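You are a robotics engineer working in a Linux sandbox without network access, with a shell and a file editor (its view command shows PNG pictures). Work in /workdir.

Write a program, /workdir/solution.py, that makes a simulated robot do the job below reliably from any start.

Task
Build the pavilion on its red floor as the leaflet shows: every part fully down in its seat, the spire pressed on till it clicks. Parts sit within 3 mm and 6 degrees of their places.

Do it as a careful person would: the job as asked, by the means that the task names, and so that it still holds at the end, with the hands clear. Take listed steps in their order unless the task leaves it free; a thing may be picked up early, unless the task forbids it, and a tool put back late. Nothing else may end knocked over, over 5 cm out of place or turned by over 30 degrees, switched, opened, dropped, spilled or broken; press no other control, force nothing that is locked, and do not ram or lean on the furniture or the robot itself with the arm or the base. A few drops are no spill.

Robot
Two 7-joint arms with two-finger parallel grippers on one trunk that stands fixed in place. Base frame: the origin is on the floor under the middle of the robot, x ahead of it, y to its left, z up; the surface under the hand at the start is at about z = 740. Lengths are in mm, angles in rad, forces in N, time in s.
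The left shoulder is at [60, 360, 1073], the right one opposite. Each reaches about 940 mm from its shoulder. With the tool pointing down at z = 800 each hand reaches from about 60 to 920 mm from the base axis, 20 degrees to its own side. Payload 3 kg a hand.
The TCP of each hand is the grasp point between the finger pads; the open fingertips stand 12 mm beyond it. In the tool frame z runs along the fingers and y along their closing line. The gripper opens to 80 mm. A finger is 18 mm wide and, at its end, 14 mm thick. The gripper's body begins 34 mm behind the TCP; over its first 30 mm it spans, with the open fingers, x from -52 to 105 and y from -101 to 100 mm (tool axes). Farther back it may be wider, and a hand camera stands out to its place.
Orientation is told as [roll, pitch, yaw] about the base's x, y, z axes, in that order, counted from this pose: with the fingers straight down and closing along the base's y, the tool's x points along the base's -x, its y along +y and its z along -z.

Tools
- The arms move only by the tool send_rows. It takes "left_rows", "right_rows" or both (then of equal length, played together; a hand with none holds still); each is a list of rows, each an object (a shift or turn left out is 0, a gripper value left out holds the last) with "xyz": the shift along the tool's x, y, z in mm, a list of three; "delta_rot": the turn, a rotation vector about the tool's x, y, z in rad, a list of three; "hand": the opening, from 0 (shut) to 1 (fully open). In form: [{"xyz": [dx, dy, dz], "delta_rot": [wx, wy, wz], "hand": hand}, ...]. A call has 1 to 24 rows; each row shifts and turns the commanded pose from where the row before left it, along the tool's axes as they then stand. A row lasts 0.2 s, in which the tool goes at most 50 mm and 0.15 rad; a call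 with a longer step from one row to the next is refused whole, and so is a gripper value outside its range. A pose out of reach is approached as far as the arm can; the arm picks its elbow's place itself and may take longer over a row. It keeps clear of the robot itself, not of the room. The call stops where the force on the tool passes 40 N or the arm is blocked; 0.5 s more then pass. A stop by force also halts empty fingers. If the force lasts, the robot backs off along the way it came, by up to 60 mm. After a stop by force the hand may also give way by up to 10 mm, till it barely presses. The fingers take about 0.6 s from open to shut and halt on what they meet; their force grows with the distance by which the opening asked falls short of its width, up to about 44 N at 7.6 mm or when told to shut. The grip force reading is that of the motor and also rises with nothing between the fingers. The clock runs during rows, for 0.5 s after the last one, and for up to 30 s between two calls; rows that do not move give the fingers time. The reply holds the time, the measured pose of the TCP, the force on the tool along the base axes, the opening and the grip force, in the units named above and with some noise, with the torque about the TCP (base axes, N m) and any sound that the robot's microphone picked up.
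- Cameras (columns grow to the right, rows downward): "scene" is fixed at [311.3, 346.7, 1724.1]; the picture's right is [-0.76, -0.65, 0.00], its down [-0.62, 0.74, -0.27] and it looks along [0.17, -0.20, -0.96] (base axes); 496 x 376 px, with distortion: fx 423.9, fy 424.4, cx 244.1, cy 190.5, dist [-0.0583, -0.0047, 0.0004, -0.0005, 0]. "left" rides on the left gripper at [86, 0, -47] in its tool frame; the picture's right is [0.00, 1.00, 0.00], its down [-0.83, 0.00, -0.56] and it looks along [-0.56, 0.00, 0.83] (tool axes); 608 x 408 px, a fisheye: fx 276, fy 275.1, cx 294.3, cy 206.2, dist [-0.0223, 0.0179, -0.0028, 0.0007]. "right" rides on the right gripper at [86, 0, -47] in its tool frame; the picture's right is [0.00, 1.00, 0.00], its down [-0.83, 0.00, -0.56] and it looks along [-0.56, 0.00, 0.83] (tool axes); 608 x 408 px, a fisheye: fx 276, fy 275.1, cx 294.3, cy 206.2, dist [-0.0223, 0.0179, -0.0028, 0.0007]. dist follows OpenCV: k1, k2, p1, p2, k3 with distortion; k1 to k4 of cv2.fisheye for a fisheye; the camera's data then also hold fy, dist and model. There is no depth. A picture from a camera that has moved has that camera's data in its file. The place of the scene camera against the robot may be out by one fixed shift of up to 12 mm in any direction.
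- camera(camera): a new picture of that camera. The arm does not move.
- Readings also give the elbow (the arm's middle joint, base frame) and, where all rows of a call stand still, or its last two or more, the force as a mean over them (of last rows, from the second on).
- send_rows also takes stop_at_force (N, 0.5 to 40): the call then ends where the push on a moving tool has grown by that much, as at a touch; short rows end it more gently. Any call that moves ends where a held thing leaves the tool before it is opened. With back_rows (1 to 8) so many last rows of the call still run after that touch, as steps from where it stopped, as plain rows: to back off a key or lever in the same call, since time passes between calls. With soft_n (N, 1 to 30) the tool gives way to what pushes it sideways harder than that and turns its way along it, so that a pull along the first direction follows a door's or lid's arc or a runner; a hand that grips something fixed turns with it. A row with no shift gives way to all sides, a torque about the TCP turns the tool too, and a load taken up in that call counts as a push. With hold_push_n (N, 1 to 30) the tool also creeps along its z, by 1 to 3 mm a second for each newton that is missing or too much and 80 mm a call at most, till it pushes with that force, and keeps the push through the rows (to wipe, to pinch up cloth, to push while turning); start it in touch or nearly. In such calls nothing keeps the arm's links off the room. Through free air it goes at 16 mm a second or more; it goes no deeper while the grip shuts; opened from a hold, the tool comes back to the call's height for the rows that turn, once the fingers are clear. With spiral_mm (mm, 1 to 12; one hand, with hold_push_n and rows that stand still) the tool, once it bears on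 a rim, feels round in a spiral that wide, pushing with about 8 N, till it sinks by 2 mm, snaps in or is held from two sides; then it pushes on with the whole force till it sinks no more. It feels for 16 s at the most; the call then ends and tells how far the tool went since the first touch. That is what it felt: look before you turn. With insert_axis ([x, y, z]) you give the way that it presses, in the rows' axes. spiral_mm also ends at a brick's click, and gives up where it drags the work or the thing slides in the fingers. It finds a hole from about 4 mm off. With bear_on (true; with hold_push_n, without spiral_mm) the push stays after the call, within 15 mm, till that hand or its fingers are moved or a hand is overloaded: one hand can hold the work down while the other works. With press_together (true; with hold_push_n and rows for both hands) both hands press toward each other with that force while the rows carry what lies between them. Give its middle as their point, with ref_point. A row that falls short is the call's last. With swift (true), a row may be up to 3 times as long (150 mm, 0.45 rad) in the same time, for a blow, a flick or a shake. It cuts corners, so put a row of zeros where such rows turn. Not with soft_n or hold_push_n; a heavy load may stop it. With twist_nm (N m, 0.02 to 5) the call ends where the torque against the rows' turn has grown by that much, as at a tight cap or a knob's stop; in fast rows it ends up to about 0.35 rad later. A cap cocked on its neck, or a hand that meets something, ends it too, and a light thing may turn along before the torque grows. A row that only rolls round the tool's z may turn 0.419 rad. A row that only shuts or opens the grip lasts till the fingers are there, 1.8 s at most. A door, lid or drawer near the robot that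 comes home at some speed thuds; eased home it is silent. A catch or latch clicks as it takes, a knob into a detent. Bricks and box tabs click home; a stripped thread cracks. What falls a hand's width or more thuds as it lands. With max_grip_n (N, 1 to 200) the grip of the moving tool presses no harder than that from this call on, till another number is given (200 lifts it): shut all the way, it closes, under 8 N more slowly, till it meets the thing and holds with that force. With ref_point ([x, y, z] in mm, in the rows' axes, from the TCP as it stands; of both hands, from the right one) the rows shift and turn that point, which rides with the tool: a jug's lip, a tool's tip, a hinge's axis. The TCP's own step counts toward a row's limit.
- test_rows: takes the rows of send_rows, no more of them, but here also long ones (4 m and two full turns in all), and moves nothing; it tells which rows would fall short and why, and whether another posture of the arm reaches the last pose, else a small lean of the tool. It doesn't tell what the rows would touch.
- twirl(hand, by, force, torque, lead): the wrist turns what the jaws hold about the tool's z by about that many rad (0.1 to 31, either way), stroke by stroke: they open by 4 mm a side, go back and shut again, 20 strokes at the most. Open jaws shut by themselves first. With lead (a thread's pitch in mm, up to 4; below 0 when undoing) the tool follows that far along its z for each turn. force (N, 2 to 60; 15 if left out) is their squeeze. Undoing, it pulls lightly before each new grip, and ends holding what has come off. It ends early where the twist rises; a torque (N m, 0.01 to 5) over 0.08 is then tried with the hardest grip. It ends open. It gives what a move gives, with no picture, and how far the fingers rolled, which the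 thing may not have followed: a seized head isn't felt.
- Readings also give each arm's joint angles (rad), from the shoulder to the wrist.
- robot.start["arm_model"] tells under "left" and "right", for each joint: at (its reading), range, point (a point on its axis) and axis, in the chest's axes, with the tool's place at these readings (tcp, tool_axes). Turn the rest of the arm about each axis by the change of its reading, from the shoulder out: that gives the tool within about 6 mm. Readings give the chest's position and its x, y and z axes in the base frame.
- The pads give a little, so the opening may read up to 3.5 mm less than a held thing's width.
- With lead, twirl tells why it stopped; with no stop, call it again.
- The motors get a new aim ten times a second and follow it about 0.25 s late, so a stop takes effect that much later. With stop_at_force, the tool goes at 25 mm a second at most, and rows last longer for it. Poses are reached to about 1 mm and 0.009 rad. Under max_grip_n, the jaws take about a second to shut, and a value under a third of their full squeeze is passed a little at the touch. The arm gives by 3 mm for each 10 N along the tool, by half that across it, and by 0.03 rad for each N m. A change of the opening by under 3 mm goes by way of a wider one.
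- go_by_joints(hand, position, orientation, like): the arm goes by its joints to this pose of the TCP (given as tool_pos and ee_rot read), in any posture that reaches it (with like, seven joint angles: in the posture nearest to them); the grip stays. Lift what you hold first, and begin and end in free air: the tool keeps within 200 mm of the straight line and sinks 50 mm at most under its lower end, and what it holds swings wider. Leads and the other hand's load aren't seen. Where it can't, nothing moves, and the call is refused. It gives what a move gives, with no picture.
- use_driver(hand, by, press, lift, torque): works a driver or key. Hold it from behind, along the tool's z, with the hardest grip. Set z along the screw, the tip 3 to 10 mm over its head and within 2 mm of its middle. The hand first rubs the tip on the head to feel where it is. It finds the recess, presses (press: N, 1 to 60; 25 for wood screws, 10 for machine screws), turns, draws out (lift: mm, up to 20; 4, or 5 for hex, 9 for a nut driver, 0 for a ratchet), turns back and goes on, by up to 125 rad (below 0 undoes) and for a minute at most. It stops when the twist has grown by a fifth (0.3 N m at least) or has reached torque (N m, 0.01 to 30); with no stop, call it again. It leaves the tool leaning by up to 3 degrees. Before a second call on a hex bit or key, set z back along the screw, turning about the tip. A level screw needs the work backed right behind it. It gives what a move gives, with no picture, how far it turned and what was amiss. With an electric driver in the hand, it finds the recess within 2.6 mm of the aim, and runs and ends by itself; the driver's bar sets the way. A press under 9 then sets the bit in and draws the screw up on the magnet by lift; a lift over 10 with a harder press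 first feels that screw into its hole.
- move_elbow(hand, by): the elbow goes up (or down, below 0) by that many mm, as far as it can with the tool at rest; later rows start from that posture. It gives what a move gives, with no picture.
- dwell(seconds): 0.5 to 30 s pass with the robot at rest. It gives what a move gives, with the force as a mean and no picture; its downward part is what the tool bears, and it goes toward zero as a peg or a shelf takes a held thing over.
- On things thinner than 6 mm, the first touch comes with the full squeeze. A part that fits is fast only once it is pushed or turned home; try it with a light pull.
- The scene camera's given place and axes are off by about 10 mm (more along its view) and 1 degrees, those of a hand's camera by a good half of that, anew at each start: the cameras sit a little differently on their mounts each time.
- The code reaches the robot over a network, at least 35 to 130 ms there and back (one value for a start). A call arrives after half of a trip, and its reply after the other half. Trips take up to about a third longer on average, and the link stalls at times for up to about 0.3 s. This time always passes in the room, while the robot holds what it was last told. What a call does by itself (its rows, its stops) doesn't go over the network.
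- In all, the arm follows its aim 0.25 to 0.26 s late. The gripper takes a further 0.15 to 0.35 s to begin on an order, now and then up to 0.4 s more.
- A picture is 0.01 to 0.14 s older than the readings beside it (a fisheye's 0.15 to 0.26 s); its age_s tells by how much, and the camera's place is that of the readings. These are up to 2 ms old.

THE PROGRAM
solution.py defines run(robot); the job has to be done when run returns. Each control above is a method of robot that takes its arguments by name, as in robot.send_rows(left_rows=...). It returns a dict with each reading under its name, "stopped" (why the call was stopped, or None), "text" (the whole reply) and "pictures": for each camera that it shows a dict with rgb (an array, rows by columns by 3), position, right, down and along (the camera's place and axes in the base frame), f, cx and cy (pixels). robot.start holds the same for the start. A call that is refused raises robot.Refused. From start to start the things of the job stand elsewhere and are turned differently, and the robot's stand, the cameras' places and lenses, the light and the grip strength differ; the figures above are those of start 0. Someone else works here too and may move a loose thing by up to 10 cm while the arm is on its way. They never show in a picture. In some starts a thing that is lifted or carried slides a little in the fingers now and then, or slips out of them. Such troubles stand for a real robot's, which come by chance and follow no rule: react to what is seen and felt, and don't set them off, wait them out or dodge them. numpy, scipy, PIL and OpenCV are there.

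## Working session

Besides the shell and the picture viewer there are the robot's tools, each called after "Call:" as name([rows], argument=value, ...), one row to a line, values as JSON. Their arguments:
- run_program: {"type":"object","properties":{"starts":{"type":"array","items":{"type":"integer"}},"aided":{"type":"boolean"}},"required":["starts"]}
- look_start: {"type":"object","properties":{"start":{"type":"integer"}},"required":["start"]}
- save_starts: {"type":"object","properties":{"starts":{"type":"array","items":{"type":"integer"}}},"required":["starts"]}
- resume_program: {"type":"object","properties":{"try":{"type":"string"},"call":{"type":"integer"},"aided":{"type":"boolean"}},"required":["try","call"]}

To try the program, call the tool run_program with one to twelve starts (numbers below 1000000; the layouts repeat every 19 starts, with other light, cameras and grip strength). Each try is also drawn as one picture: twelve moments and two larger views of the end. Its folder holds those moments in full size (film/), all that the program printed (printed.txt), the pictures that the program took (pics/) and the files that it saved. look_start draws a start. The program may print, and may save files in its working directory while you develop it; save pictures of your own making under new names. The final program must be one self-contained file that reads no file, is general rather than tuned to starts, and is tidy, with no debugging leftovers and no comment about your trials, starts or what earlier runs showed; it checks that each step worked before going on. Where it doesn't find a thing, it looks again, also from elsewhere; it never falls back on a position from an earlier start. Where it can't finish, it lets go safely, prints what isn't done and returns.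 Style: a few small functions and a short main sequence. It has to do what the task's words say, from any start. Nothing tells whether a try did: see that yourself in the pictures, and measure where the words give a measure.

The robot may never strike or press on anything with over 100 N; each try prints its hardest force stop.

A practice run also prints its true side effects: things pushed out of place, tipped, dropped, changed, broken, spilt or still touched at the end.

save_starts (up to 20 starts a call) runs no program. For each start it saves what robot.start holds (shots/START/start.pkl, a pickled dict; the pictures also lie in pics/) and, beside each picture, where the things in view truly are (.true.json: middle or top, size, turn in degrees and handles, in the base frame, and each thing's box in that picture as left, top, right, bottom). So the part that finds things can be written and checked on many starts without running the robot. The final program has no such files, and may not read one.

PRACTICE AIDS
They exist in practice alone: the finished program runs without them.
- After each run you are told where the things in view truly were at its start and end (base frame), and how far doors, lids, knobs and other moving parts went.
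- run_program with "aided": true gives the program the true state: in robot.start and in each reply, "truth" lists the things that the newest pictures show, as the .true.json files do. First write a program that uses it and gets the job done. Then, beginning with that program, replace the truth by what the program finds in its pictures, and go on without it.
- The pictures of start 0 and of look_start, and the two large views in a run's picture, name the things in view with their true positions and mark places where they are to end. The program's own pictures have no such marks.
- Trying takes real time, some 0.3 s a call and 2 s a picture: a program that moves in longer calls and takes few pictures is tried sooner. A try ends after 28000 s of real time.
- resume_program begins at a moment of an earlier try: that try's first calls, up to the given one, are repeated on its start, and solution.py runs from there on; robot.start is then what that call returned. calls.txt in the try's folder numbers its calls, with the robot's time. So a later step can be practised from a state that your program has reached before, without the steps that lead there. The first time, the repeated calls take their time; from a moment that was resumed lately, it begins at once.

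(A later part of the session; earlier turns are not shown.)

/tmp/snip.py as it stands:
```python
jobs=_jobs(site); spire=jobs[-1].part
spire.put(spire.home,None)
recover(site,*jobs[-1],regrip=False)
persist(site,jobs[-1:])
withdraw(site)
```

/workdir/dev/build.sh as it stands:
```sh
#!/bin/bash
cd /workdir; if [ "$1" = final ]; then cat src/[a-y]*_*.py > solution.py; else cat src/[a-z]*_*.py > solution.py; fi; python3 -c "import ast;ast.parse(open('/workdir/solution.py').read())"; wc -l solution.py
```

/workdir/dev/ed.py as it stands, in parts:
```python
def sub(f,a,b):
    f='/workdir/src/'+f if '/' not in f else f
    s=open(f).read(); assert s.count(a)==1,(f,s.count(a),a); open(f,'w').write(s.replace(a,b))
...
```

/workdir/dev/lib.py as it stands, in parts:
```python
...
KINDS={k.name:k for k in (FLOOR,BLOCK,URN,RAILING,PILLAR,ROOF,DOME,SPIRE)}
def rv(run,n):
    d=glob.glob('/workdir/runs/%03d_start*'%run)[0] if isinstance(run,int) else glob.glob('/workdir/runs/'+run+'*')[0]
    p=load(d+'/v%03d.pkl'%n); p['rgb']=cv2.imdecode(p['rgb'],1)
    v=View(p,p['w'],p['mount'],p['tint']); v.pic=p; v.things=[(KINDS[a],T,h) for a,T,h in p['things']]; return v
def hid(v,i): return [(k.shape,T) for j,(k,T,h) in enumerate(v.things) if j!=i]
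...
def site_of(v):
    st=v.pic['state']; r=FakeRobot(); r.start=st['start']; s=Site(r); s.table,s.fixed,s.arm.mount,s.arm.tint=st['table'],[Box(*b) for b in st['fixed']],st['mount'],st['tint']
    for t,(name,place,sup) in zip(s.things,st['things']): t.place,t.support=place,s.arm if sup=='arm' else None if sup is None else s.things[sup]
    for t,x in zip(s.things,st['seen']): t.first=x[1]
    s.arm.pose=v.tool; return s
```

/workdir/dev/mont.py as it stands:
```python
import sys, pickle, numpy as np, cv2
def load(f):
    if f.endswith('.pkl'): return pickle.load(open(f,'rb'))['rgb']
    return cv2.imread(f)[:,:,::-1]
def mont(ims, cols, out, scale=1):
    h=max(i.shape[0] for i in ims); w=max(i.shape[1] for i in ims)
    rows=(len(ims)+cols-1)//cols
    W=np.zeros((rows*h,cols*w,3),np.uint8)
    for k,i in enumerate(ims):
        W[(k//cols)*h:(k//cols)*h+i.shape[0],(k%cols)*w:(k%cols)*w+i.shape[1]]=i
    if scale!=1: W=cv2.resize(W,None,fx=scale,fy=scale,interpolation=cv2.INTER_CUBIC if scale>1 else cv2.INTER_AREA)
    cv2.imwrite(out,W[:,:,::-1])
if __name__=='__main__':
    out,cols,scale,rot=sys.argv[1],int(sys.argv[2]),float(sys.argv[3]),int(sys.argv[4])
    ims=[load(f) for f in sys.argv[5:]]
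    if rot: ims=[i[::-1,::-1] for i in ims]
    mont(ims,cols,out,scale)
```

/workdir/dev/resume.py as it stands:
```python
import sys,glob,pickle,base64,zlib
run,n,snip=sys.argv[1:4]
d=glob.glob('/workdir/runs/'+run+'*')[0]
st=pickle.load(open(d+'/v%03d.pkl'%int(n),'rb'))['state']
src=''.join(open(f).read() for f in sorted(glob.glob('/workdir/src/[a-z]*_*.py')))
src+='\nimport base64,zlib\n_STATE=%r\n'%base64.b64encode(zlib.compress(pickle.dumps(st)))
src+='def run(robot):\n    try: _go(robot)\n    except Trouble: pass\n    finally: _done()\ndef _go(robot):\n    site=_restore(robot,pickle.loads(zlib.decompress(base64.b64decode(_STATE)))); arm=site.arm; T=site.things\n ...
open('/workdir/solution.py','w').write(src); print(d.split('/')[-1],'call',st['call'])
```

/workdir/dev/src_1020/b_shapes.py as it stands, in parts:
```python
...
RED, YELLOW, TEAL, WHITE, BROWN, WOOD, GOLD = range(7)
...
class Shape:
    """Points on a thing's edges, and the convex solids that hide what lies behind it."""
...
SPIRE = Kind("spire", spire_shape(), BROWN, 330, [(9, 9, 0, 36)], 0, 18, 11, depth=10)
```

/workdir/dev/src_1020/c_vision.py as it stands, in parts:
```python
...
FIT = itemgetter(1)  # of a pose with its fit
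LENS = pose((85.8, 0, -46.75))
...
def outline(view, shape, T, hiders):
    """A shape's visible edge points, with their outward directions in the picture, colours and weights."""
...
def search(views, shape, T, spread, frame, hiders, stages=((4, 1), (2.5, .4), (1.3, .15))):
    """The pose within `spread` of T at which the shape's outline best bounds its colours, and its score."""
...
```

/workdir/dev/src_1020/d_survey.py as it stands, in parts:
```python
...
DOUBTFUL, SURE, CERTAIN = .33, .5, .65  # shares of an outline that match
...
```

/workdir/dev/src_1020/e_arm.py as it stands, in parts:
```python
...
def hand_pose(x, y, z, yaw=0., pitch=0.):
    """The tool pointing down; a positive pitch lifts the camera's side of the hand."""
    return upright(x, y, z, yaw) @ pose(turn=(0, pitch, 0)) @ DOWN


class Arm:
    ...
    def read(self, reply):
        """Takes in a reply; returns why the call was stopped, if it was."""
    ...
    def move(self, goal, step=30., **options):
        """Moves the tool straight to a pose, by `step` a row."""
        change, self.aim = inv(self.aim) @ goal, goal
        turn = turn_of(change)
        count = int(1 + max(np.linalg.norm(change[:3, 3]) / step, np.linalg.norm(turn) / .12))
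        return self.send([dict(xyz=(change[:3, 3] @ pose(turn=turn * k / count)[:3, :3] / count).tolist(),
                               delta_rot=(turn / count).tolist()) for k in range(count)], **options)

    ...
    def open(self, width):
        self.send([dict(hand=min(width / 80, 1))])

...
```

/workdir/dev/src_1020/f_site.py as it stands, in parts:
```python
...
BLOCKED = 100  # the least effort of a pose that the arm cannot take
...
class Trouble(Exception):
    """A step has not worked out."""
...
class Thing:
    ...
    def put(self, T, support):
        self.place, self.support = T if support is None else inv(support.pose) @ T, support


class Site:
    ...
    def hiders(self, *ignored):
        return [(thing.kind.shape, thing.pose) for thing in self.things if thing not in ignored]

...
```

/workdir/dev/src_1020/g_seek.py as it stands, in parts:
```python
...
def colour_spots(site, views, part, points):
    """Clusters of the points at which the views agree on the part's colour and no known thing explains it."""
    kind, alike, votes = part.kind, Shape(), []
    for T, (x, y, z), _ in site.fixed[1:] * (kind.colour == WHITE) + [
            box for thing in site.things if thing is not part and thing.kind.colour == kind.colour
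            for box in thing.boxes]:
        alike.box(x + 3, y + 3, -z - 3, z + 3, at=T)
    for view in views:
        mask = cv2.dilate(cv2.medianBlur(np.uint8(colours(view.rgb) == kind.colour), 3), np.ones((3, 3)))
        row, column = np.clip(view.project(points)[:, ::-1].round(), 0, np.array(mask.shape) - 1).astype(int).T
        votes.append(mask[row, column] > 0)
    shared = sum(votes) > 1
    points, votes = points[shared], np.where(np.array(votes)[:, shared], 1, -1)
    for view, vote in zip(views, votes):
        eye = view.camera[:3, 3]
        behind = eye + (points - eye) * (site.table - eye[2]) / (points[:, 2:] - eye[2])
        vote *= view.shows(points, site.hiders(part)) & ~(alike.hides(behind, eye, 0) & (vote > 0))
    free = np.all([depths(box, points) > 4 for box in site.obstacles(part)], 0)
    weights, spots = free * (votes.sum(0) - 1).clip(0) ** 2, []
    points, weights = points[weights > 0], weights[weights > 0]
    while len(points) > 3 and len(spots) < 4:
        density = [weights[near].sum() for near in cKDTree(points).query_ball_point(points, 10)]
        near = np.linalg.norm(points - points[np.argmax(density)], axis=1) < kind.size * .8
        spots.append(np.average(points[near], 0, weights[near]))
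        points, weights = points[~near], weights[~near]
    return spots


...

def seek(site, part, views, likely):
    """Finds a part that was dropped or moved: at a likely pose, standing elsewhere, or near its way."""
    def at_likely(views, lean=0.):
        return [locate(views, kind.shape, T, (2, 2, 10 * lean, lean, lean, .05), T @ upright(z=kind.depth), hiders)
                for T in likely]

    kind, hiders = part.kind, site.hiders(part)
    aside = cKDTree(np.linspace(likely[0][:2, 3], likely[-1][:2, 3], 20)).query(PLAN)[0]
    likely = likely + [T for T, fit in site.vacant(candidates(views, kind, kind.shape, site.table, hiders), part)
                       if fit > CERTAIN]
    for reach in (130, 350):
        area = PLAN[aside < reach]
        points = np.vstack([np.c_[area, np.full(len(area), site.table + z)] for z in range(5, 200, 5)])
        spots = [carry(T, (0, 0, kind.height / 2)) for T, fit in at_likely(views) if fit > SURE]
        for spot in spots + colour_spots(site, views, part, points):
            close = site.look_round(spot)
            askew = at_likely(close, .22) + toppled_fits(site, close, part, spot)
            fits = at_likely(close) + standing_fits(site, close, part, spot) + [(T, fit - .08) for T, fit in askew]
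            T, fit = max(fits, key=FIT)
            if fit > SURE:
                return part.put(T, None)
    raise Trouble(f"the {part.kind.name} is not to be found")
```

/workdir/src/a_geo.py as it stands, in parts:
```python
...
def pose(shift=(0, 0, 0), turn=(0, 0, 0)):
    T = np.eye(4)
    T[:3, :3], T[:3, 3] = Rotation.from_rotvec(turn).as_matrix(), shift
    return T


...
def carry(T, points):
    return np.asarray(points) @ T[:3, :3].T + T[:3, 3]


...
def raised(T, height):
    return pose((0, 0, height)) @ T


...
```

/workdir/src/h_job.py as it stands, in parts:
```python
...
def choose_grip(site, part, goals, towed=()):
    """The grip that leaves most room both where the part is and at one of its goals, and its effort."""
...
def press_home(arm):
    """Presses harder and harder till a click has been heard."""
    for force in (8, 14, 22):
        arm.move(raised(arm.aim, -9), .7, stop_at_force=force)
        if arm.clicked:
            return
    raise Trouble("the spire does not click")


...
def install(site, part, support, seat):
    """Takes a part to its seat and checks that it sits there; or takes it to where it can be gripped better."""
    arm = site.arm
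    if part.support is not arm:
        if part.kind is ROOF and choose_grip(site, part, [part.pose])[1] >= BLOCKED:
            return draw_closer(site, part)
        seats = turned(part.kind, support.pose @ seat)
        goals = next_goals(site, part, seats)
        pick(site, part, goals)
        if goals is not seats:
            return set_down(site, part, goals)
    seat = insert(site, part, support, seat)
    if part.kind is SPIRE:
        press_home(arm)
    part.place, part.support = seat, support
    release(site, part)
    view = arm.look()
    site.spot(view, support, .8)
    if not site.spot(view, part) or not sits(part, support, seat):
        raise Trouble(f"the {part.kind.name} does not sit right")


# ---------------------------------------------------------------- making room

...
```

View /tmp/v/a.png

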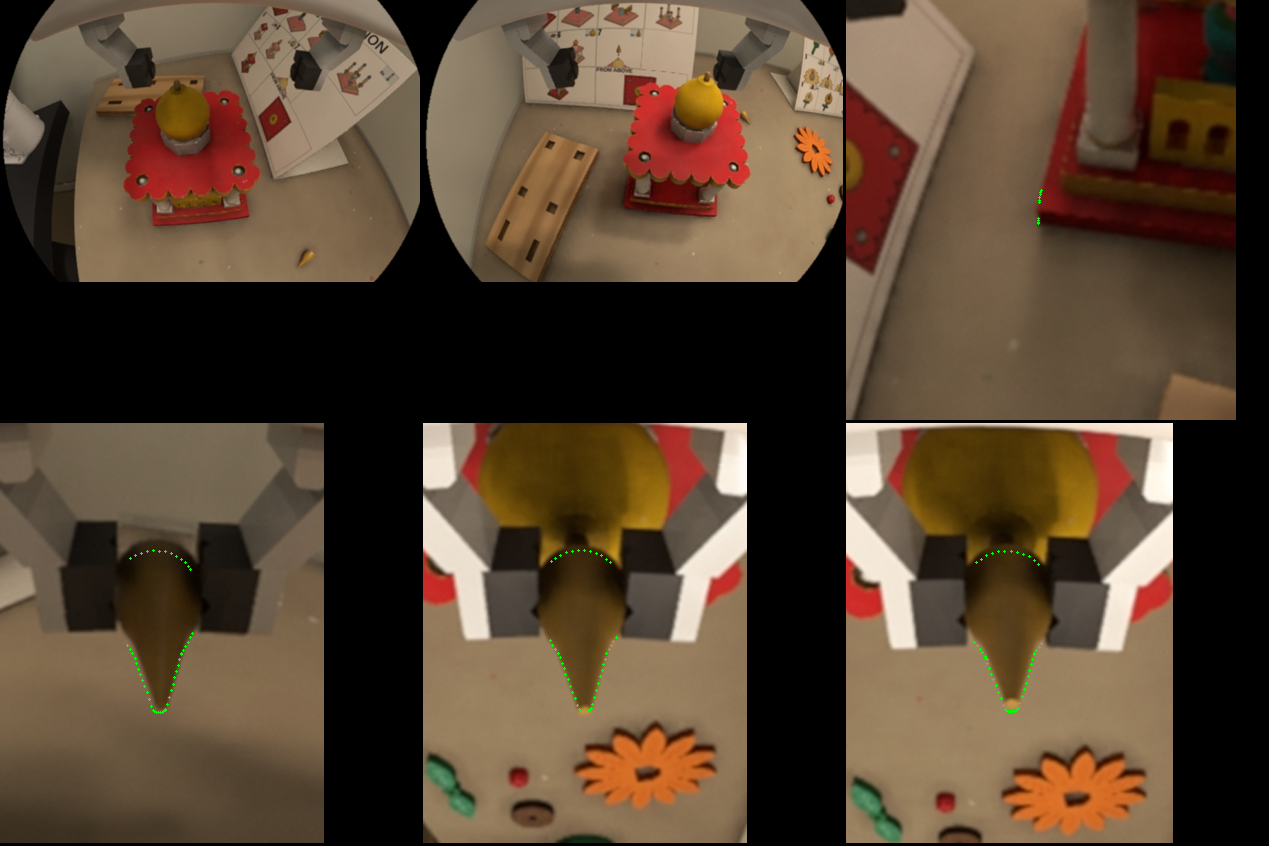

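```bash
cd /workdir; cat > dev/t37.py <<'E'
exec(open('/workdir/dev/lib.py').read())
for d in sorted(glob.glob('/workdir/runs/04[0-7]_start*')+glob.glob('/workdir/runs/03[5-9]_start*')):
    if not os.path.exists(d+'/log.txt'): continue
    L=open(d+'/log.txt').read().split('\n')
    for i,l in enumerate(L):
        if ' SEEK ' in l and 'standing_fits' in L[i-1]:
            ns=eval(re.search(r'\[[\d, ]*\]',L[i-1]).group(0)); name=l.split()[2]; run=d.split('/')[-1]
            xyz=np.array(re.search(r'\[(.*?)\]',l).group(1).split(),float)
            try: nxt=rv(run,ns[-1]+1)
            except Exception as e: continue
            k=min((j for j,t in enumerate(nxt.things) if t[0].name==name),key=lambda j:np.linalg.norm(nxt.things[j][1][:3,3]-xyz))
            T=nxt.things[k][1]; vs=[rv(run,n) for n in ns]
            a,b=(sum(len(outline(v,KINDS[name].shape,T,h(v))[0]) for v in vs) for h in (lambda v:hid(v,k),lambda v:()))
            print(run,l.strip(),len(ns),'share %.2f'%(a/max(b,1)))
E
python3 dev/t37.py
```

```text
036_start128 136 SEEK urn [788.9 131.2 782.4] tilt 86 3 share 1.00
036_start128 233 SEEK urn [ 548.9 -223.1  740. ] tilt 0 3 share 1.00
036_start129 879 SEEK pillar [579.3 195.3 753.2] tilt 91 3 share 1.00
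036_start129 1012 SEEK pillar [507.9 193.9 740. ] tilt 0 3 share 1.00
036_start129 1162 SEEK roof [672.4 -34.3 740. ] tilt 0 3 share 1.00
036_start131 472 SEEK roof [895.2 -58.1 740. ] tilt 0 2 share 1.00
036_start131 535 SEEK roof [895.1 -58.2 740. ] tilt 0 2 share 1.00
036_start131 596 SEEK roof [895.3 -58.  740. ] tilt 0 2 share 1.00
036_start131 657 SEEK roof [895.2 -58.4 740. ] tilt 0 2 share 1.00
036_start131 719 SEEK roof [894.8 -58.  740. ] tilt 0 2 share 1.00
036_start131 779 SEEK roof [895.2 -58.  740. ] tilt 0 2 share 1.00
036_start137 602 SEEK pillar [744.4 170.9 790.7] tilt 110 3 share 1.00
036_start137 731 SEEK pillar [ 544.1 -123.3  759.2] tilt 94 3 share 1.00
036_start137 857 SEEK pillar [568.6 140.7 740. ] tilt 0 3 share 1.00
036_start137 1281 SEEK roof [716.  -95.1 740. ] tilt 0 3 share 1.00
037_start131 540 SEEK roof [895.1 -58.1 740. ] tilt 0 2 share 1.00
037_start131 596 SEEK roof [893.9 -58.2 740. ] tilt 0 2 share 1.00
037_start131 657 SEEK roof [894.7 -57.5 740. ] tilt 0 2 share 1.00
037_start131 714 SEEK roof [895.  -58.3 740. ] tilt 0 2 share 1.00
037_start131 770 SEEK roof [895.3 -58.4 740. ] tilt 0 2 share 1.00
037_start131 824 SEEK roof [895.  -58.2 740. ] tilt 0 2 share 1.00
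038_start131 568 SEEK roof [817.8 -20.1 740. ] tilt 0 1 share 1.00
039_start129 451 SEEK pillar [623.3 476.6 785.6] tilt 108 2 share 1.00
039_start129 542 SEEK pillar [623.  476.5 785.6] tilt 108 2 share 1.00
039_start129 632 SEEK pillar [622.8 476.4 785.4] tilt 108 2 share 1.00
039_start129 725 SEEK pillar [622.9 476.5 785.8] tilt 108 2 share 1.00
039_start129 817 SEEK pillar [622.9 476.4 785.3] tilt 108 2 share 1.00
039_start129 908 SEEK pillar [622.9 476.5 785.7] tilt 108 2 share 1.00
047_start141 174 SEEK spire [591.1   5.1 740. ] tilt 0 3 share 1.00
047_start141 749 SEEK dome [473.6  82.8 740. ] tilt 0 3 share 0.94
047_start144 509 SEEK roof [541.7   2.2 740. ] tilt 0 3 share 1.00
047_start146 525 SEEK roof [440.4 -95.2 740. ] tilt 0 3 share 1.00
047_start148 607 SEEK dome [616.6  99.  740. ] tilt 0 3 share 1.00
047_start150 506 SEEK dome [496.7 289.5 740. ] tilt 0 3 share 1.00
```

```bash
cd /workdir; cat > /tmp/p.py <<'E'
exec(open('/workdir/dev/ed.py').read())
sub('g_seek.py','''def seek(site, part, views, likely):''','''def in_plain_view(views, shape, T, hiders):
    """Whether enough of a shape's outline shows for its fit to be trusted."""
    shown, whole = (sum(len(outline(view, shape, T, things)[0]) for view in views) for things in (hiders, ()))
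    return shown > .3 * whole


def seek(site, part, views, likely):''')
sub('g_seek.py','''            T, fit = max(fits, key=FIT)
            if fit > SURE:
                return part.put(T, None)
''','''            for T, fit in sorted(fits, key=FIT, reverse=True):
                if fit > SURE and in_plain_view(close, kind.shape, T, hiders):
                    return part.put(T, None)
''')
sub('h_job.py','''    for force in (8, 14, 22):
        arm.move(raised(arm.aim, -9), .7, stop_at_force=force)
        if arm.clicked:
            return
    raise Trouble("the spire does not click")
''','''    for force in (8, 14, 22):
        arm.move(raised(arm.aim, -9), .7, stop_at_force=force)
        if arm.clicked:
            return
''')
sub('h_job.py','''        raise Trouble(f"the {part.kind.name} does not sit right")
''','''        raise Trouble(f"the {part.kind.name} does not sit right")
    if part.kind is SPIRE and not arm.clicked:
        raise Trouble("the spire has not clicked in this grip")
''')
E
cat dev/ed.py; cp -r src dev/src_1240; python3 /tmp/p.py; diff -r src dev/src_1240
cat > dev/t38.py <<'E'
exec(open('/workdir/dev/lib.py').read())
v=rv('050',99); s=site_of(v)
for drop in ([3,4,5],[]):
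  for k in (2,6,7,8,9,10,11,3,4):
    if k in drop: continue
    t=s.things[k]; H=[(x.kind.shape,x.pose) for j,x in enumerate(s.things) if j!=k and j not in drop]; out=[]
    for yaw in (1.3,0,-1.57):
        hand=hand_pose(0,0,0,yaw,0); pt=carry(t.pose,(0,0,t.kind.height/2)); Tt=pose(pt-carry(hand@LENS,(0,0,250)))@hand
        v.given=Tt@LENS; v.tool=Tt
        out.append((len(outline(v,t.kind.shape,t.pose,H)[0]),len(outline(v,t.kind.shape,t.pose,())[0])))
    print(t.kind.name,out,'%.2f'%(np.sum(out,0)[0]/np.sum(out,0)[1]))
E
python3 dev/t38.py
```

```text
def sub(f,a,b):
    f='/workdir/src/'+f if '/' not in f else f
    s=open(f).read(); assert s.count(a)==1,(f,s.count(a),a); open(f,'w').write(s.replace(a,b))
def between(f,a,b,new):
    f='/workdir/src/'+f; s=open(f).read(); i=s.index(a); j=s.index(b,i); open(f,'w').write(s[:i]+new+s[j:])
diff -r src/g_seek.py dev/src_1240/g_seek.py
65,70d64
< def in_plain_view(views, shape, T, hiders):
<     """Whether enough of a shape's outline shows for its fit to be trusted."""
<     shown, whole = (sum(len(outline(view, shape, T, things)[0]) for view in views) for things in (hiders, ()))
<     return shown > .3 * whole
< 
< 
89,91c83,85
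<             for T, fit in sorted(fits, key=FIT, reverse=True):
<                 if fit > SURE and in_plain_view(close, kind.shape, T, hiders):
<                     return part.put(T, None)
---
>             T, fit = max(fits, key=FIT)
>             if fit > SURE:
>                 return part.put(T, None)
diff -r src/h_job.py dev/src_1240/h_job.py
190a191
>     raise Trouble("the spire does not click")
305,306d305
<     if part.kind is SPIRE and not arm.clicked:
<         raise Trouble("the spire has not clicked in this grip")
urn [(77, 107), (76, 106), (76, 106)] 0.72
railing [(212, 212), (44, 128), (212, 212)] 0.85
railing [(212, 212), (45, 128), (212, 212)] 0.85
pillar [(312, 324), (288, 324), (312, 324)] 0.94
pillar [(312, 324), (312, 324), (312, 324)] 0.96
pillar [(311, 323), (286, 322), (310, 322)] 0.94
pillar [(310, 322), (310, 322), (310, 322)] 0.96
urn [(0, 107), (0, 106), (0, 106)] 0.00
railing [(0, 212), (0, 128), (212, 212)] 0.38
railing [(212, 212), (0, 128), (0, 212)] 0.38
pillar [(0, 324), (0, 324), (157, 324)] 0.16
pillar [(158, 324), (157, 324), (0, 324)] 0.32
pillar [(158, 323), (0, 322), (0, 322)] 0.16
pillar [(0, 322), (158, 322), (157, 322)] 0.33
roof [(415, 467), (415, 467), (415, 467)] 0.89
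dome [(138, 144), (135, 144), (135, 144)] 0.94
```

```bash
cd /workdir; python3 dev/resume.py 050_start164 104 /tmp/snip.py
```

```text
050_start164 call 326
```

Call:
resume_program(try="049_start164", call=368)

```text
start 164: the program ran to its end; ended at 1581 s after 231 calls; force stops 0; side effects: none; picture: runs/052_start164/film.png
truly, at the start (base frame, mm): pavilion floor middle [571.0, 147.0, 754.0], turned -99.0 degrees; foam pillar middle [505.0, 407.0, 811.0], turned -109.0 degrees; foam pillar middle [482.0, 339.0, 811.0], turned -109.0 degrees; foam pillar middle [609.0, 372.0, 811.0], turned -109.0 degrees; foam pillar middle [586.0, 304.0, 811.0], turned -109.0 degrees; foam railing middle [424.0, 434.0, 776.0], turned -109.0 degrees; foam railing middle [401.0, 366.0, 776.0], turned -109.0 degrees; flower urn middle [462.0, -29.0, 776.0], turned 120.0 degrees; pavilion roof middle [698.0, -72.0, 763.0], turned 152.0 degrees; onion dome middle [391.0, 75.0, 770.0], turned 53.0 degrees; spire middle [422.0, 182.0, 758.0], turned -43.0 degrees; drying block middle [494.0, 373.0, 751.0], turned -109.0 degrees; foam ladybird middle [457.0, -285.0, 749.0], turned -90.0 degrees
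truly, at the end (base frame, mm): pavilion floor middle [565.0, 127.0, 754.0], turned -98.0 degrees; foam pillar middle [624.0, 171.0, 816.0], turned -8.0 degrees; foam pillar middle [506.0, 83.0, 816.0], turned -99.0 degrees; foam pillar middle [608.0, 69.0, 816.0], turned -98.0 degrees; foam pillar middle [521.0, 186.0, 816.0], turned -96.0 degrees; foam railing middle [572.0, 178.0, 781.0], turned -98.0 degrees; foam railing middle [557.0, 76.0, 781.0], turned -99.0 degrees; flower urn middle [564.0, 126.0, 789.0], turned 142.0 degrees; pavilion roof middle [565.0, 127.0, 891.0], turned 172.0 degrees; onion dome middle [565.0, 127.0, 932.0], turned 89.0 degrees; spire middle [698.0, -72.0, 746.0], turned -102.0 degrees; leaflet middle [821.0, 284.0, 873.0], turned -97.0 degrees; drying block middle [493.0, 373.0, 751.0], turned -108.0 degrees; clock stalk middle [455.0, -500.0, 787.0], turned -90.0 degrees; seed disc middle [457.0, -375.0, 746.0], turned -90.0 degrees; leaf pair middle [372.0, -300.0, 746.0], turned -96.0 degrees
Trouble: the hand has no room for the spire
Trouble: the hand has no room for the spire
Trouble: the hand has no room for the spire
Trouble: the hand has no room for the spire
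Trouble: the hand has no room for the spire
Trouble: the hand has no room for the spire
Trouble: the hand has no room for the spire
Trouble: the hand has no room for the spire
Trouble: the hand has no room for the spire
Trouble: the hand has no room for the spire
Trouble: the hand has no room for the spire
Trouble: the hand has no room for the spire
END 1580.0 557
```

```bash
cd /workdir; cut -c1-220 runs/052_start164/log.txt | grep -v "swing\|find" | head -70
```

```text
 797   spots [[644.0, 219.0, 927.0], [565.0, 191.0, 808.0], [595.0, 188.0, 815.0], [560.0, 202.0, 859.0]]
 818    toppled_fits [5, 6, 7]
 818    standing_fits [5, 6, 7] ('0.43', '[645.5 189.4 740.0|0.0 0.0 0.0]')
 842    toppled_fits [8, 9, 10] ('0.76', '[590.7 186.1 815.5|26.2 -119.9 14.5]')
 842    standing_fits [8, 9, 10] ('0.71', '[579.8 189.6 740.0|0.0 0.0 0.0]')
 842 SEEK spire [545.7 203.4 825.8] tilt 110
 842 GRIP spire 225.6 at [545.7 203.4 825.8] tilt 110 h [ 1.7  0.  10.4] 18 True yaw,pitch [142.6 -24.9 -63.6]
 842 TROUBLE the hand has no room for the spire
 892   spots [[594.0, 188.0, 815.0], [566.0, 192.0, 818.0]]
 910    toppled_fits [15, 16, 17] ('0.66', '[547.5 184.4 801.1|-12.4 -21.2 -59.6]')
 910    standing_fits [15, 16, 17] ('0.83', '[543.4 175.7 768.0|0.0 0.0 0.0]')
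 910 SEEK spire [537.2 194.9 814.1] tilt 97
 910 GRIP spire 207.9 at [537.2 194.9 814.1] tilt 97 h [ 1.5  0.  10.8] 18 True yaw,pitch [149.6  -5.8  59.8]
 910 TROUBLE the hand has no room for the spire
 960   spots [[572.0, 199.0, 851.0], [595.0, 188.0, 817.0], [560.0, 192.0, 818.0]]
 981    toppled_fits [22, 23, 24] ('0.98', '[546.1 181.6 794.1|-10.3 -17.9 -59.0]')
 981    standing_fits [22, 23, 24] ('0.28', '[560.9 193.2 880.0|0.0 0.0 0.0]')
 981 SEEK spire [550.4 188.5 807.7] tilt 44
 981 GRIP spire 188.3 at [550.4 188.5 807.7] tilt 44 h [ 3.1 -0.  14.2] 18 True yaw,pitch [-154.2  -42.3  -14.1]
 981 TROUBLE the hand has no room for the spire
1023   spots [[592.0, 188.0, 817.0], [559.0, 202.0, 857.0]]
1044    toppled_fits [29, 30, 31] ('0.76', '[540.3 188.9 808.3|132.4 -45.2 79.4]')
1044    standing_fits [29, 30, 31] ('0.24', '[585.3 183.1 880.0|0.0 0.0 0.0]')
1044 SEEK spire [544.8 189.3 813.7] tilt 42
1044 GRIP spire 191.2 at [544.8 189.3 813.7] tilt 42 h [ 3.1 -0.  14.5] 18 True yaw,pitch [-159.7  -41.5   -0. ]
1044 TROUBLE the hand has no room for the spire
1081   spots [[568.0, 199.0, 849.0]]
1098    toppled_fits [36, 37, 38] ('0.65', '[537.2 203.7 826.0|95.1 -13.4 136.4]')
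1098    standing_fits [36, 37, 38] ('0.84', '[580.5 186.3 740.0|0.0 0.0 0.0]')
1098 SEEK spire [544.7 189.4 813.7] tilt 42
1098 GRIP spire 189.7 at [544.7 189.4 813.7] tilt 42 h [ 3.1  0.  14.5] 18 True yaw,pitch [-159.7  -41.5    0. ]
1098 TROUBLE the hand has no room for the spire
1140   spots [[568.0, 190.0, 806.0]]
1160    toppled_fits [43, 44, 45] ('0.85', '[537.0 185.5 802.2|118.2 -16.9 118.9]')
1160    standing_fits [43, 44, 45] ('0.70', '[584.2 188.9 740.0|0.0 0.0 0.0]')
1160   spots [[728.0, 192.0, 797.0], [700.0, -66.0, 751.0], [796.0, 295.0, 905.0], [765.0, 386.0, 814.0]]
1182    toppled_fits [46, 47, 48] ('0.56', '[733.6 190.4 783.8|-13.4 -23.0 -59.5]')
1182    standing_fits [46, 47, 48] ('0.37', '[728.4 208.4 740.0|0.0 0.0 0.0]')
1182 SEEK spire [547.9 191.5 810.4] tilt 42
1182 GRIP spire 202.1 at [547.9 191.5 810.4] tilt 42 h [ 3.1 -0.2 14.5] 18 True yaw,pitch [24.3 41.4  2.6]
1182 TROUBLE the hand has no room for the spire
1232   spots [[592.0, 188.0, 816.0], [566.0, 201.0, 858.0]]
1254    toppled_fits [53, 54, 55] ('0.75', '[606.3 180.5 809.2|7.6 -101.8 6.1]')
1254    standing_fits [53, 54, 55] ('0.77', '[621.4 188.3 740.0|0.0 0.0 0.0]')
1254 SEEK spire [546.1 190.1 812.4] tilt 42
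1254 GRIP spire 204.9 at [546.1 190.1 812.4] tilt 42 h [ 2.7 -0.3 14.1] 18 True yaw,pitch [ 7.7 52.4 -8.5]
1254 TROUBLE the hand has no room for the spire
1299   spots [[569.0, 190.0, 803.0]]
1317    toppled_fits [60, 61, 62] ('0.90', '[567.1 172.0 791.6|-54.9 -42.7 -93.0]')
1317    standing_fits [60, 61, 62] ('0.66', '[564.6 192.1 740.0|0.0 0.0 0.0]')
1317   spots [[727.0, 192.0, 797.0], [701.0, -66.0, 751.0], [765.0, 387.0, 812.0], [797.0, 294.0, 905.0]]
1338    toppled_fits [63, 64, 65] ('0.54', '[729.2 190.3 792.4|-15.2 -33.4 -47.4]')
1338    standing_fits [63, 64, 65] ('0.35', '[727.6 208.7 740.0|0.0 0.0 0.0]')
1338 SEEK spire [547.8 191.6 810.5] tilt 42
1338 GRIP spire 201.2 at [547.8 191.6 810.5] tilt 42 h [ 3.1 -0.4 14.5] 18 True yaw,pitch [29.9 41.1  6.3]
1338 TROUBLE the hand has no room for the spire
1377   spots [[592.0, 188.0, 818.0], [568.0, 190.0, 802.0], [540.0, 197.0, 820.0]]
1398    toppled_fits [70, 71, 72] ('0.71', '[535.5 192.0 807.8|108.4 -24.9 116.6]')
1398    standing_fits [70, 71, 72] ('0.56', '[529.9 201.0 740.0|0.0 0.0 0.0]')
1398 SEEK spire [544.7 189.5 813.7] tilt 42
1398 GRIP spire 205.3 at [544.7 189.5 813.7] tilt 42 h [ 3.  -0.5 14.4] 18 True yaw,pitch [-148.9  -29.5   -7.2]
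1398 TROUBLE the hand has no room for the spire
1441   spots [[596.0, 188.0, 815.0], [567.0, 201.0, 858.0]]
1463    toppled_fits [77, 78, 79] ('0.72', '[608.6 182.6 810.4|10.9 -92.5 10.4]')
1463    standing_fits [77, 78, 79] ('0.70', '[623.0 187.7 740.0|0.0 0.0 0.0]')
1463 SEEK spire [596.8 175.1 804.6] tilt 63
1463 GRIP spire 172.3 at [596.8 175.1 804.6] tilt 63 h [ 0.  0. 11.] 18 True yaw,pitch [-22.  -13.3 -61.9]
1463 TROUBLE the hand has no room for the spire
1503   spots [[566.0, 199.0, 846.0], [590.0, 188.0, 818.0]]
1524    toppled_fits [84, 85, 86] ('0.67', '[606.1 191.6 822.1|61.0 -112.4 32.0]')
```

```bash
cd /workdir; cat > /tmp/p.py <<'E'
exec(open('/workdir/dev/ed.py').read())
sub('g_seek.py','''            for T, fit in sorted(fits, key=FIT, reverse=True):
                if fit > SURE and in_plain_view(close, kind.shape, T, hiders):
                    return part.put(T, None)
    raise Trouble(f"the {part.kind.name} is not to be found")
''','''            fits = [(T, fit) for T, fit in fits if fit > SURE and in_plain_view(close, kind.shape, T, hiders)]
            if fits:
                part.put(max(fits, key=FIT)[0], None)
                if not part.toppled or choose_grip(site, part, [part.pose])[1] < BLOCKED:
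                    return
                hemmed_in += fits  # perhaps a likeness on the pavilion, so the search goes on
    if not hemmed_in:
        raise Trouble(f"the {part.kind.name} is not to be found")
    part.put(max(hemmed_in, key=FIT)[0], None)
''')
sub('g_seek.py','''    kind, hiders = part.kind, site.hiders(part)
    aside''','''    kind, hiders, hemmed_in = part.kind, site.hiders(part), []
    aside''')
sub('g_seek.py','''    kind, alike, votes = part.kind, Shape(), []
    for T, (x, y, z), _ in site.fixed[1:] * (kind.colour == WHITE) + [
            box for thing in site.things if thing is not part and thing.kind.colour == kind.colour
            for box in thing.boxes]:
''','''    kind, alike, votes = part.kind, Shape(), []
    hues = (BROWN, YELLOW) if kind.colour == BROWN else (kind.colour,)  # yellow looks brown in the shade
    for T, (x, y, z), _ in site.fixed[1:] * (kind.colour == WHITE) + [
            box for thing in site.things if thing is not part and thing.kind.colour in hues for box in thing.boxes]:
''')
E
python3 /tmp/p.py; sed -n 60,100p src/g_seek.py; python3 dev/resume.py 050_start164 104 /tmp/snip.py
```

```text
            spin = 0 if kind.turns else np.arctan2(T[2, 1], T[2, 0])  # lays a round part's y level
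            fits.append((T @ upright(yaw=spin), fit))
    return fits


def in_plain_view(views, shape, T, hiders):
    """Whether enough of a shape's outline shows for its fit to be trusted."""
    shown, whole = (sum(len(outline(view, shape, T, things)[0]) for view in views) for things in (hiders, ()))
    return shown > .3 * whole


def seek(site, part, views, likely):
    """Finds a part that was dropped or moved: at a likely pose, standing elsewhere, or near its way."""
    def at_likely(views, lean=0.):
        return [locate(views, kind.shape, T, (2, 2, 10 * lean, lean, lean, .05), T @ upright(z=kind.depth), hiders)
                for T in likely]

    kind, hiders, hemmed_in = part.kind, site.hiders(part), []
    aside = cKDTree(np.linspace(likely[0][:2, 3], likely[-1][:2, 3], 20)).query(PLAN)[0]
    likely = likely + [T for T, fit in site.vacant(candidates(views, kind, kind.shape, site.table, hiders), part)
                       if fit > CERTAIN]
    for reach in (130, 350):
        area = PLAN[aside < reach]
        points = np.vstack([np.c_[area, np.full(len(area), site.table + z)] for z in range(5, 200, 5)])
        spots = [carry(T, (0, 0, kind.height / 2)) for T, fit in at_likely(views) if fit > SURE]
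        for spot in spots + colour_spots(site, views, part, points):
            close = site.look_round(spot)
            askew = at_likely(close, .22) + toppled_fits(site, close, part, spot)
            fits = at_likely(close) + standing_fits(site, close, part, spot) + [(T, fit - .08) for T, fit in askew]
            fits = [(T, fit) for T, fit in fits if fit > SURE and in_plain_view(close, kind.shape, T, hiders)]
            if fits:
                part.put(max(fits, key=FIT)[0], None)
                if not part.toppled or choose_grip(site, part, [part.pose])[1] < BLOCKED:
                    return
                hemmed_in += fits  # perhaps a likeness on the pavilion, so the search goes on
    if not hemmed_in:
        raise Trouble(f"the {part.kind.name} is not to be found")
    part.put(max(hemmed_in, key=FIT)[0], None)


050_start164 call 326
```

Call:
resume_program(try="049_start164", call=368)

```text
start 164: the program ran to its end; ended at 1066 s after 117 calls; force stops 0; side effects: none; picture: runs/053_start164/film.png
truly, at the start (base frame, mm): pavilion floor middle [571.0, 147.0, 754.0], turned -99.0 degrees; foam pillar middle [505.0, 407.0, 811.0], turned -109.0 degrees; foam pillar middle [482.0, 339.0, 811.0], turned -109.0 degrees; foam pillar middle [609.0, 372.0, 811.0], turned -109.0 degrees; foam pillar middle [586.0, 304.0, 811.0], turned -109.0 degrees; foam railing middle [424.0, 434.0, 776.0], turned -109.0 degrees; foam railing middle [401.0, 366.0, 776.0], turned -109.0 degrees; flower urn middle [462.0, -29.0, 776.0], turned 120.0 degrees; pavilion roof middle [698.0, -72.0, 763.0], turned 152.0 degrees; onion dome middle [391.0, 75.0, 770.0], turned 53.0 degrees; spire middle [422.0, 182.0, 758.0], turned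 -43.0 degrees; drying block middle [494.0, 373.0, 751.0], turned -109.0 degrees; foam ladybird middle [457.0, -285.0, 749.0], turned -90.0 degrees
truly, at the end (base frame, mm): pavilion floor middle [565.0, 127.0, 754.0], turned -98.0 degrees; foam pillar middle [624.0, 170.0, 816.0], turned -8.0 degrees; foam pillar middle [506.0, 82.0, 816.0], turned -99.0 degrees; foam pillar middle [609.0, 68.0, 816.0], turned -98.0 degrees; foam pillar middle [521.0, 186.0, 816.0], turned -97.0 degrees; foam railing middle [572.0, 178.0, 781.0], turned -98.0 degrees; foam railing middle [558.0, 75.0, 781.0], turned -99.0 degrees; flower urn middle [565.0, 126.0, 789.0], turned 142.0 degrees; pavilion roof middle [566.0, 126.0, 891.0], turned 172.0 degrees; onion dome middle [566.0, 126.0, 932.0], turned 89.0 degrees; spire middle [566.0, 126.0, 970.0], turned 61.0 degrees; clock stalk middle [455.0, -500.0, 787.0], turned -90.0 degrees; leaflet middle [821.0, 284.0, 873.0], turned -97.0 degrees; seed disc middle [457.0, -375.0, 746.0], turned -90.0 degrees; leaf pair middle [372.0, -300.0, 746.0], turned -96.0 degrees; drying block middle [493.0, 373.0, 751.0], turned -108.0 degrees
Trouble: the spire has not clicked in this grip
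END 1066.1 443
```

```bash
cd /workdir; cut -c1-200 runs/053_start164/log.txt | grep -v "swing\|find" | tail -48; dev/build.sh final; cp solution.py dev/final_054.py; awk 'length>120' solution.py | wc -l; grep -n "dev logging\|pickle" solution.py
```

```text
 940   v19 spot spire 0.90 d [-0.5 -0.3  0.   0.  -0.  -0.1] [714.2 -62.9 751. ]
 946   closed 15.7 [0.  0.4 0.2]
 946   v20 spot spire 0.68 d [0.8 2.5 0.  0.  0.  1.9] [715.1 -60.4 751. ]
 949   v21 held spire SLID [ 1.6 -0.7 -1.4] [ 0.  -2.3  0.4]
 958   v22 held spire
 958   v22 spot dome 0.63 d [-0.6  1.   0.   0.   0.   0. ] [564.4 128.5 902.2]
 958   misfit 0.95 34.2 0.004 [0.1 0.4]
 962   v23 held spire
 962   v23 spot dome 0.58 d [-0.5  1.6  0.   0.   0.   0. ] [564.5 129.2 902.2]
 962   misfit 0.47 10.9 0.005 [ 0.  -0.2]
 964   v24 held spire
 964   v24 spot dome 0.59 d [-0.5  0.9  0.   0.   0.   0. ] [564.5 128.5 902.2]
 964   misfit 0.22 0.8 0.005 [ 0.  -0.1]
 966   PROBE F [-0.2  0.6  0.6] [ 0.2 -0.4  0.5]
 969   REPLY the force on the tool changed by a [] F [ 0.6  0.2 -0.4] w 15.7
 969   misfit 0.50 -1.3 0.005 [-0.  -0.3]
 971   REPLY the force on the tool changed by a [] F [ 0.1 -0.2  1.5] w 15.7
 973   REPLY the force on the tool changed by a [] F [-0.8  1.1  2.6] w 15.7
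 977   REPLY the force on the tool changed by a [] F [-0.8  1.   5.1] w 15.7
 980   v25 spot dome 0.96 d [1.  0.5 0.  0.  0.  0. ] [566.  128.1 902.2]
 980   v25 spot spire 0.87 d [ 0.3  1.1  0.   0.   0.  -0. ] [566.2 129.2 952.8]
 980 TROUBLE the spire has not clicked in this grip
1001   spots [[646.0, 222.0, 927.0]]
1017    toppled_fits [30, 31, 32] ('0.46', '[551.0 138.7 946.0|14.6 -2.5 160.3]')
1017    standing_fits [30, 31, 32] ('0.20', '[551.3 110.9 938.2|0.0 0.0 0.0]')
1017 SEEK spire [566.7 126.4 952.8] tilt 0
1017 GRIP spire 1.0 at [566.7 126.4 952.8] tilt 0 h [ 0.   0.  15.5] 18 True yaw,pitch [-83.3  -0.    0. ]
1030   v33 spot spire 1.00 d [-0.2  1.4  0.   0.   0.  -0. ] [566.5 127.8 952.8]
1033   v34 spot spire 1.00 d [ 0.3 -0.9  0.   0.   0.  -0. ] [566.9 126.9 952.8]
1036   v35 spot spire 0.96 d [ 0.1 -0.5  0.   0.   0.  -0. ] [566.9 126.4 952.8]
1041   closed 16.2 [0.7 0.2 0.6]
1041   v36 spot spire 1.00 d [ 0.   0.1  0.   0.   0.  -0. ] [566.9 126.5 952.8]
1044   v37 held spire
1046   v38 held spire
1046   v38 spot dome 0.80 d [ 0.2 -1.   0.   0.   0.  -0. ] [566.8 126.5 902.2]
1046   misfit 1.20 34.9 0.000 [ 1.2 -0. ]
1050   v39 held spire
1050   v39 spot dome 0.83 d [-0.2  0.3  0.   0.   0.  -0. ] [566.6 126.8 902.2]
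1050   misfit 0.73 11.6 0.000 [-0.7  0. ]
1052   v40 held spire
1052   v40 spot dome 0.80 d [-0.   0.1  0.   0.   0.  -0. ] [566.6 126.9 902.2]
1052   misfit 0.86 1.7 0.000 [-0.8  0.2]
1054   PROBE F [-0.5 -0.2  1.2] [ 0.1 -0.3  0.8]
1056   REPLY the force on the tool changed by a ['heard: snap'] F [-0.6  0.3  0.6] w 16.2
1056   misfit 0.74 -1.6 0.002 [-0.7 -0. ]
1058   REPLY the force on the tool changed by a [] F [0.2 1.  0.8] w 16.2
1061   v41 spot dome 1.00 d [-0.3 -0.1  0.   0.   0.   0. ] [566.3 126.8 902.2]
1061   v41 spot spire 0.94 d [-0.1  1.2  0.   0.   0.  -0. ] [566.1 128.  952.8]
1561 solution.py
0
```

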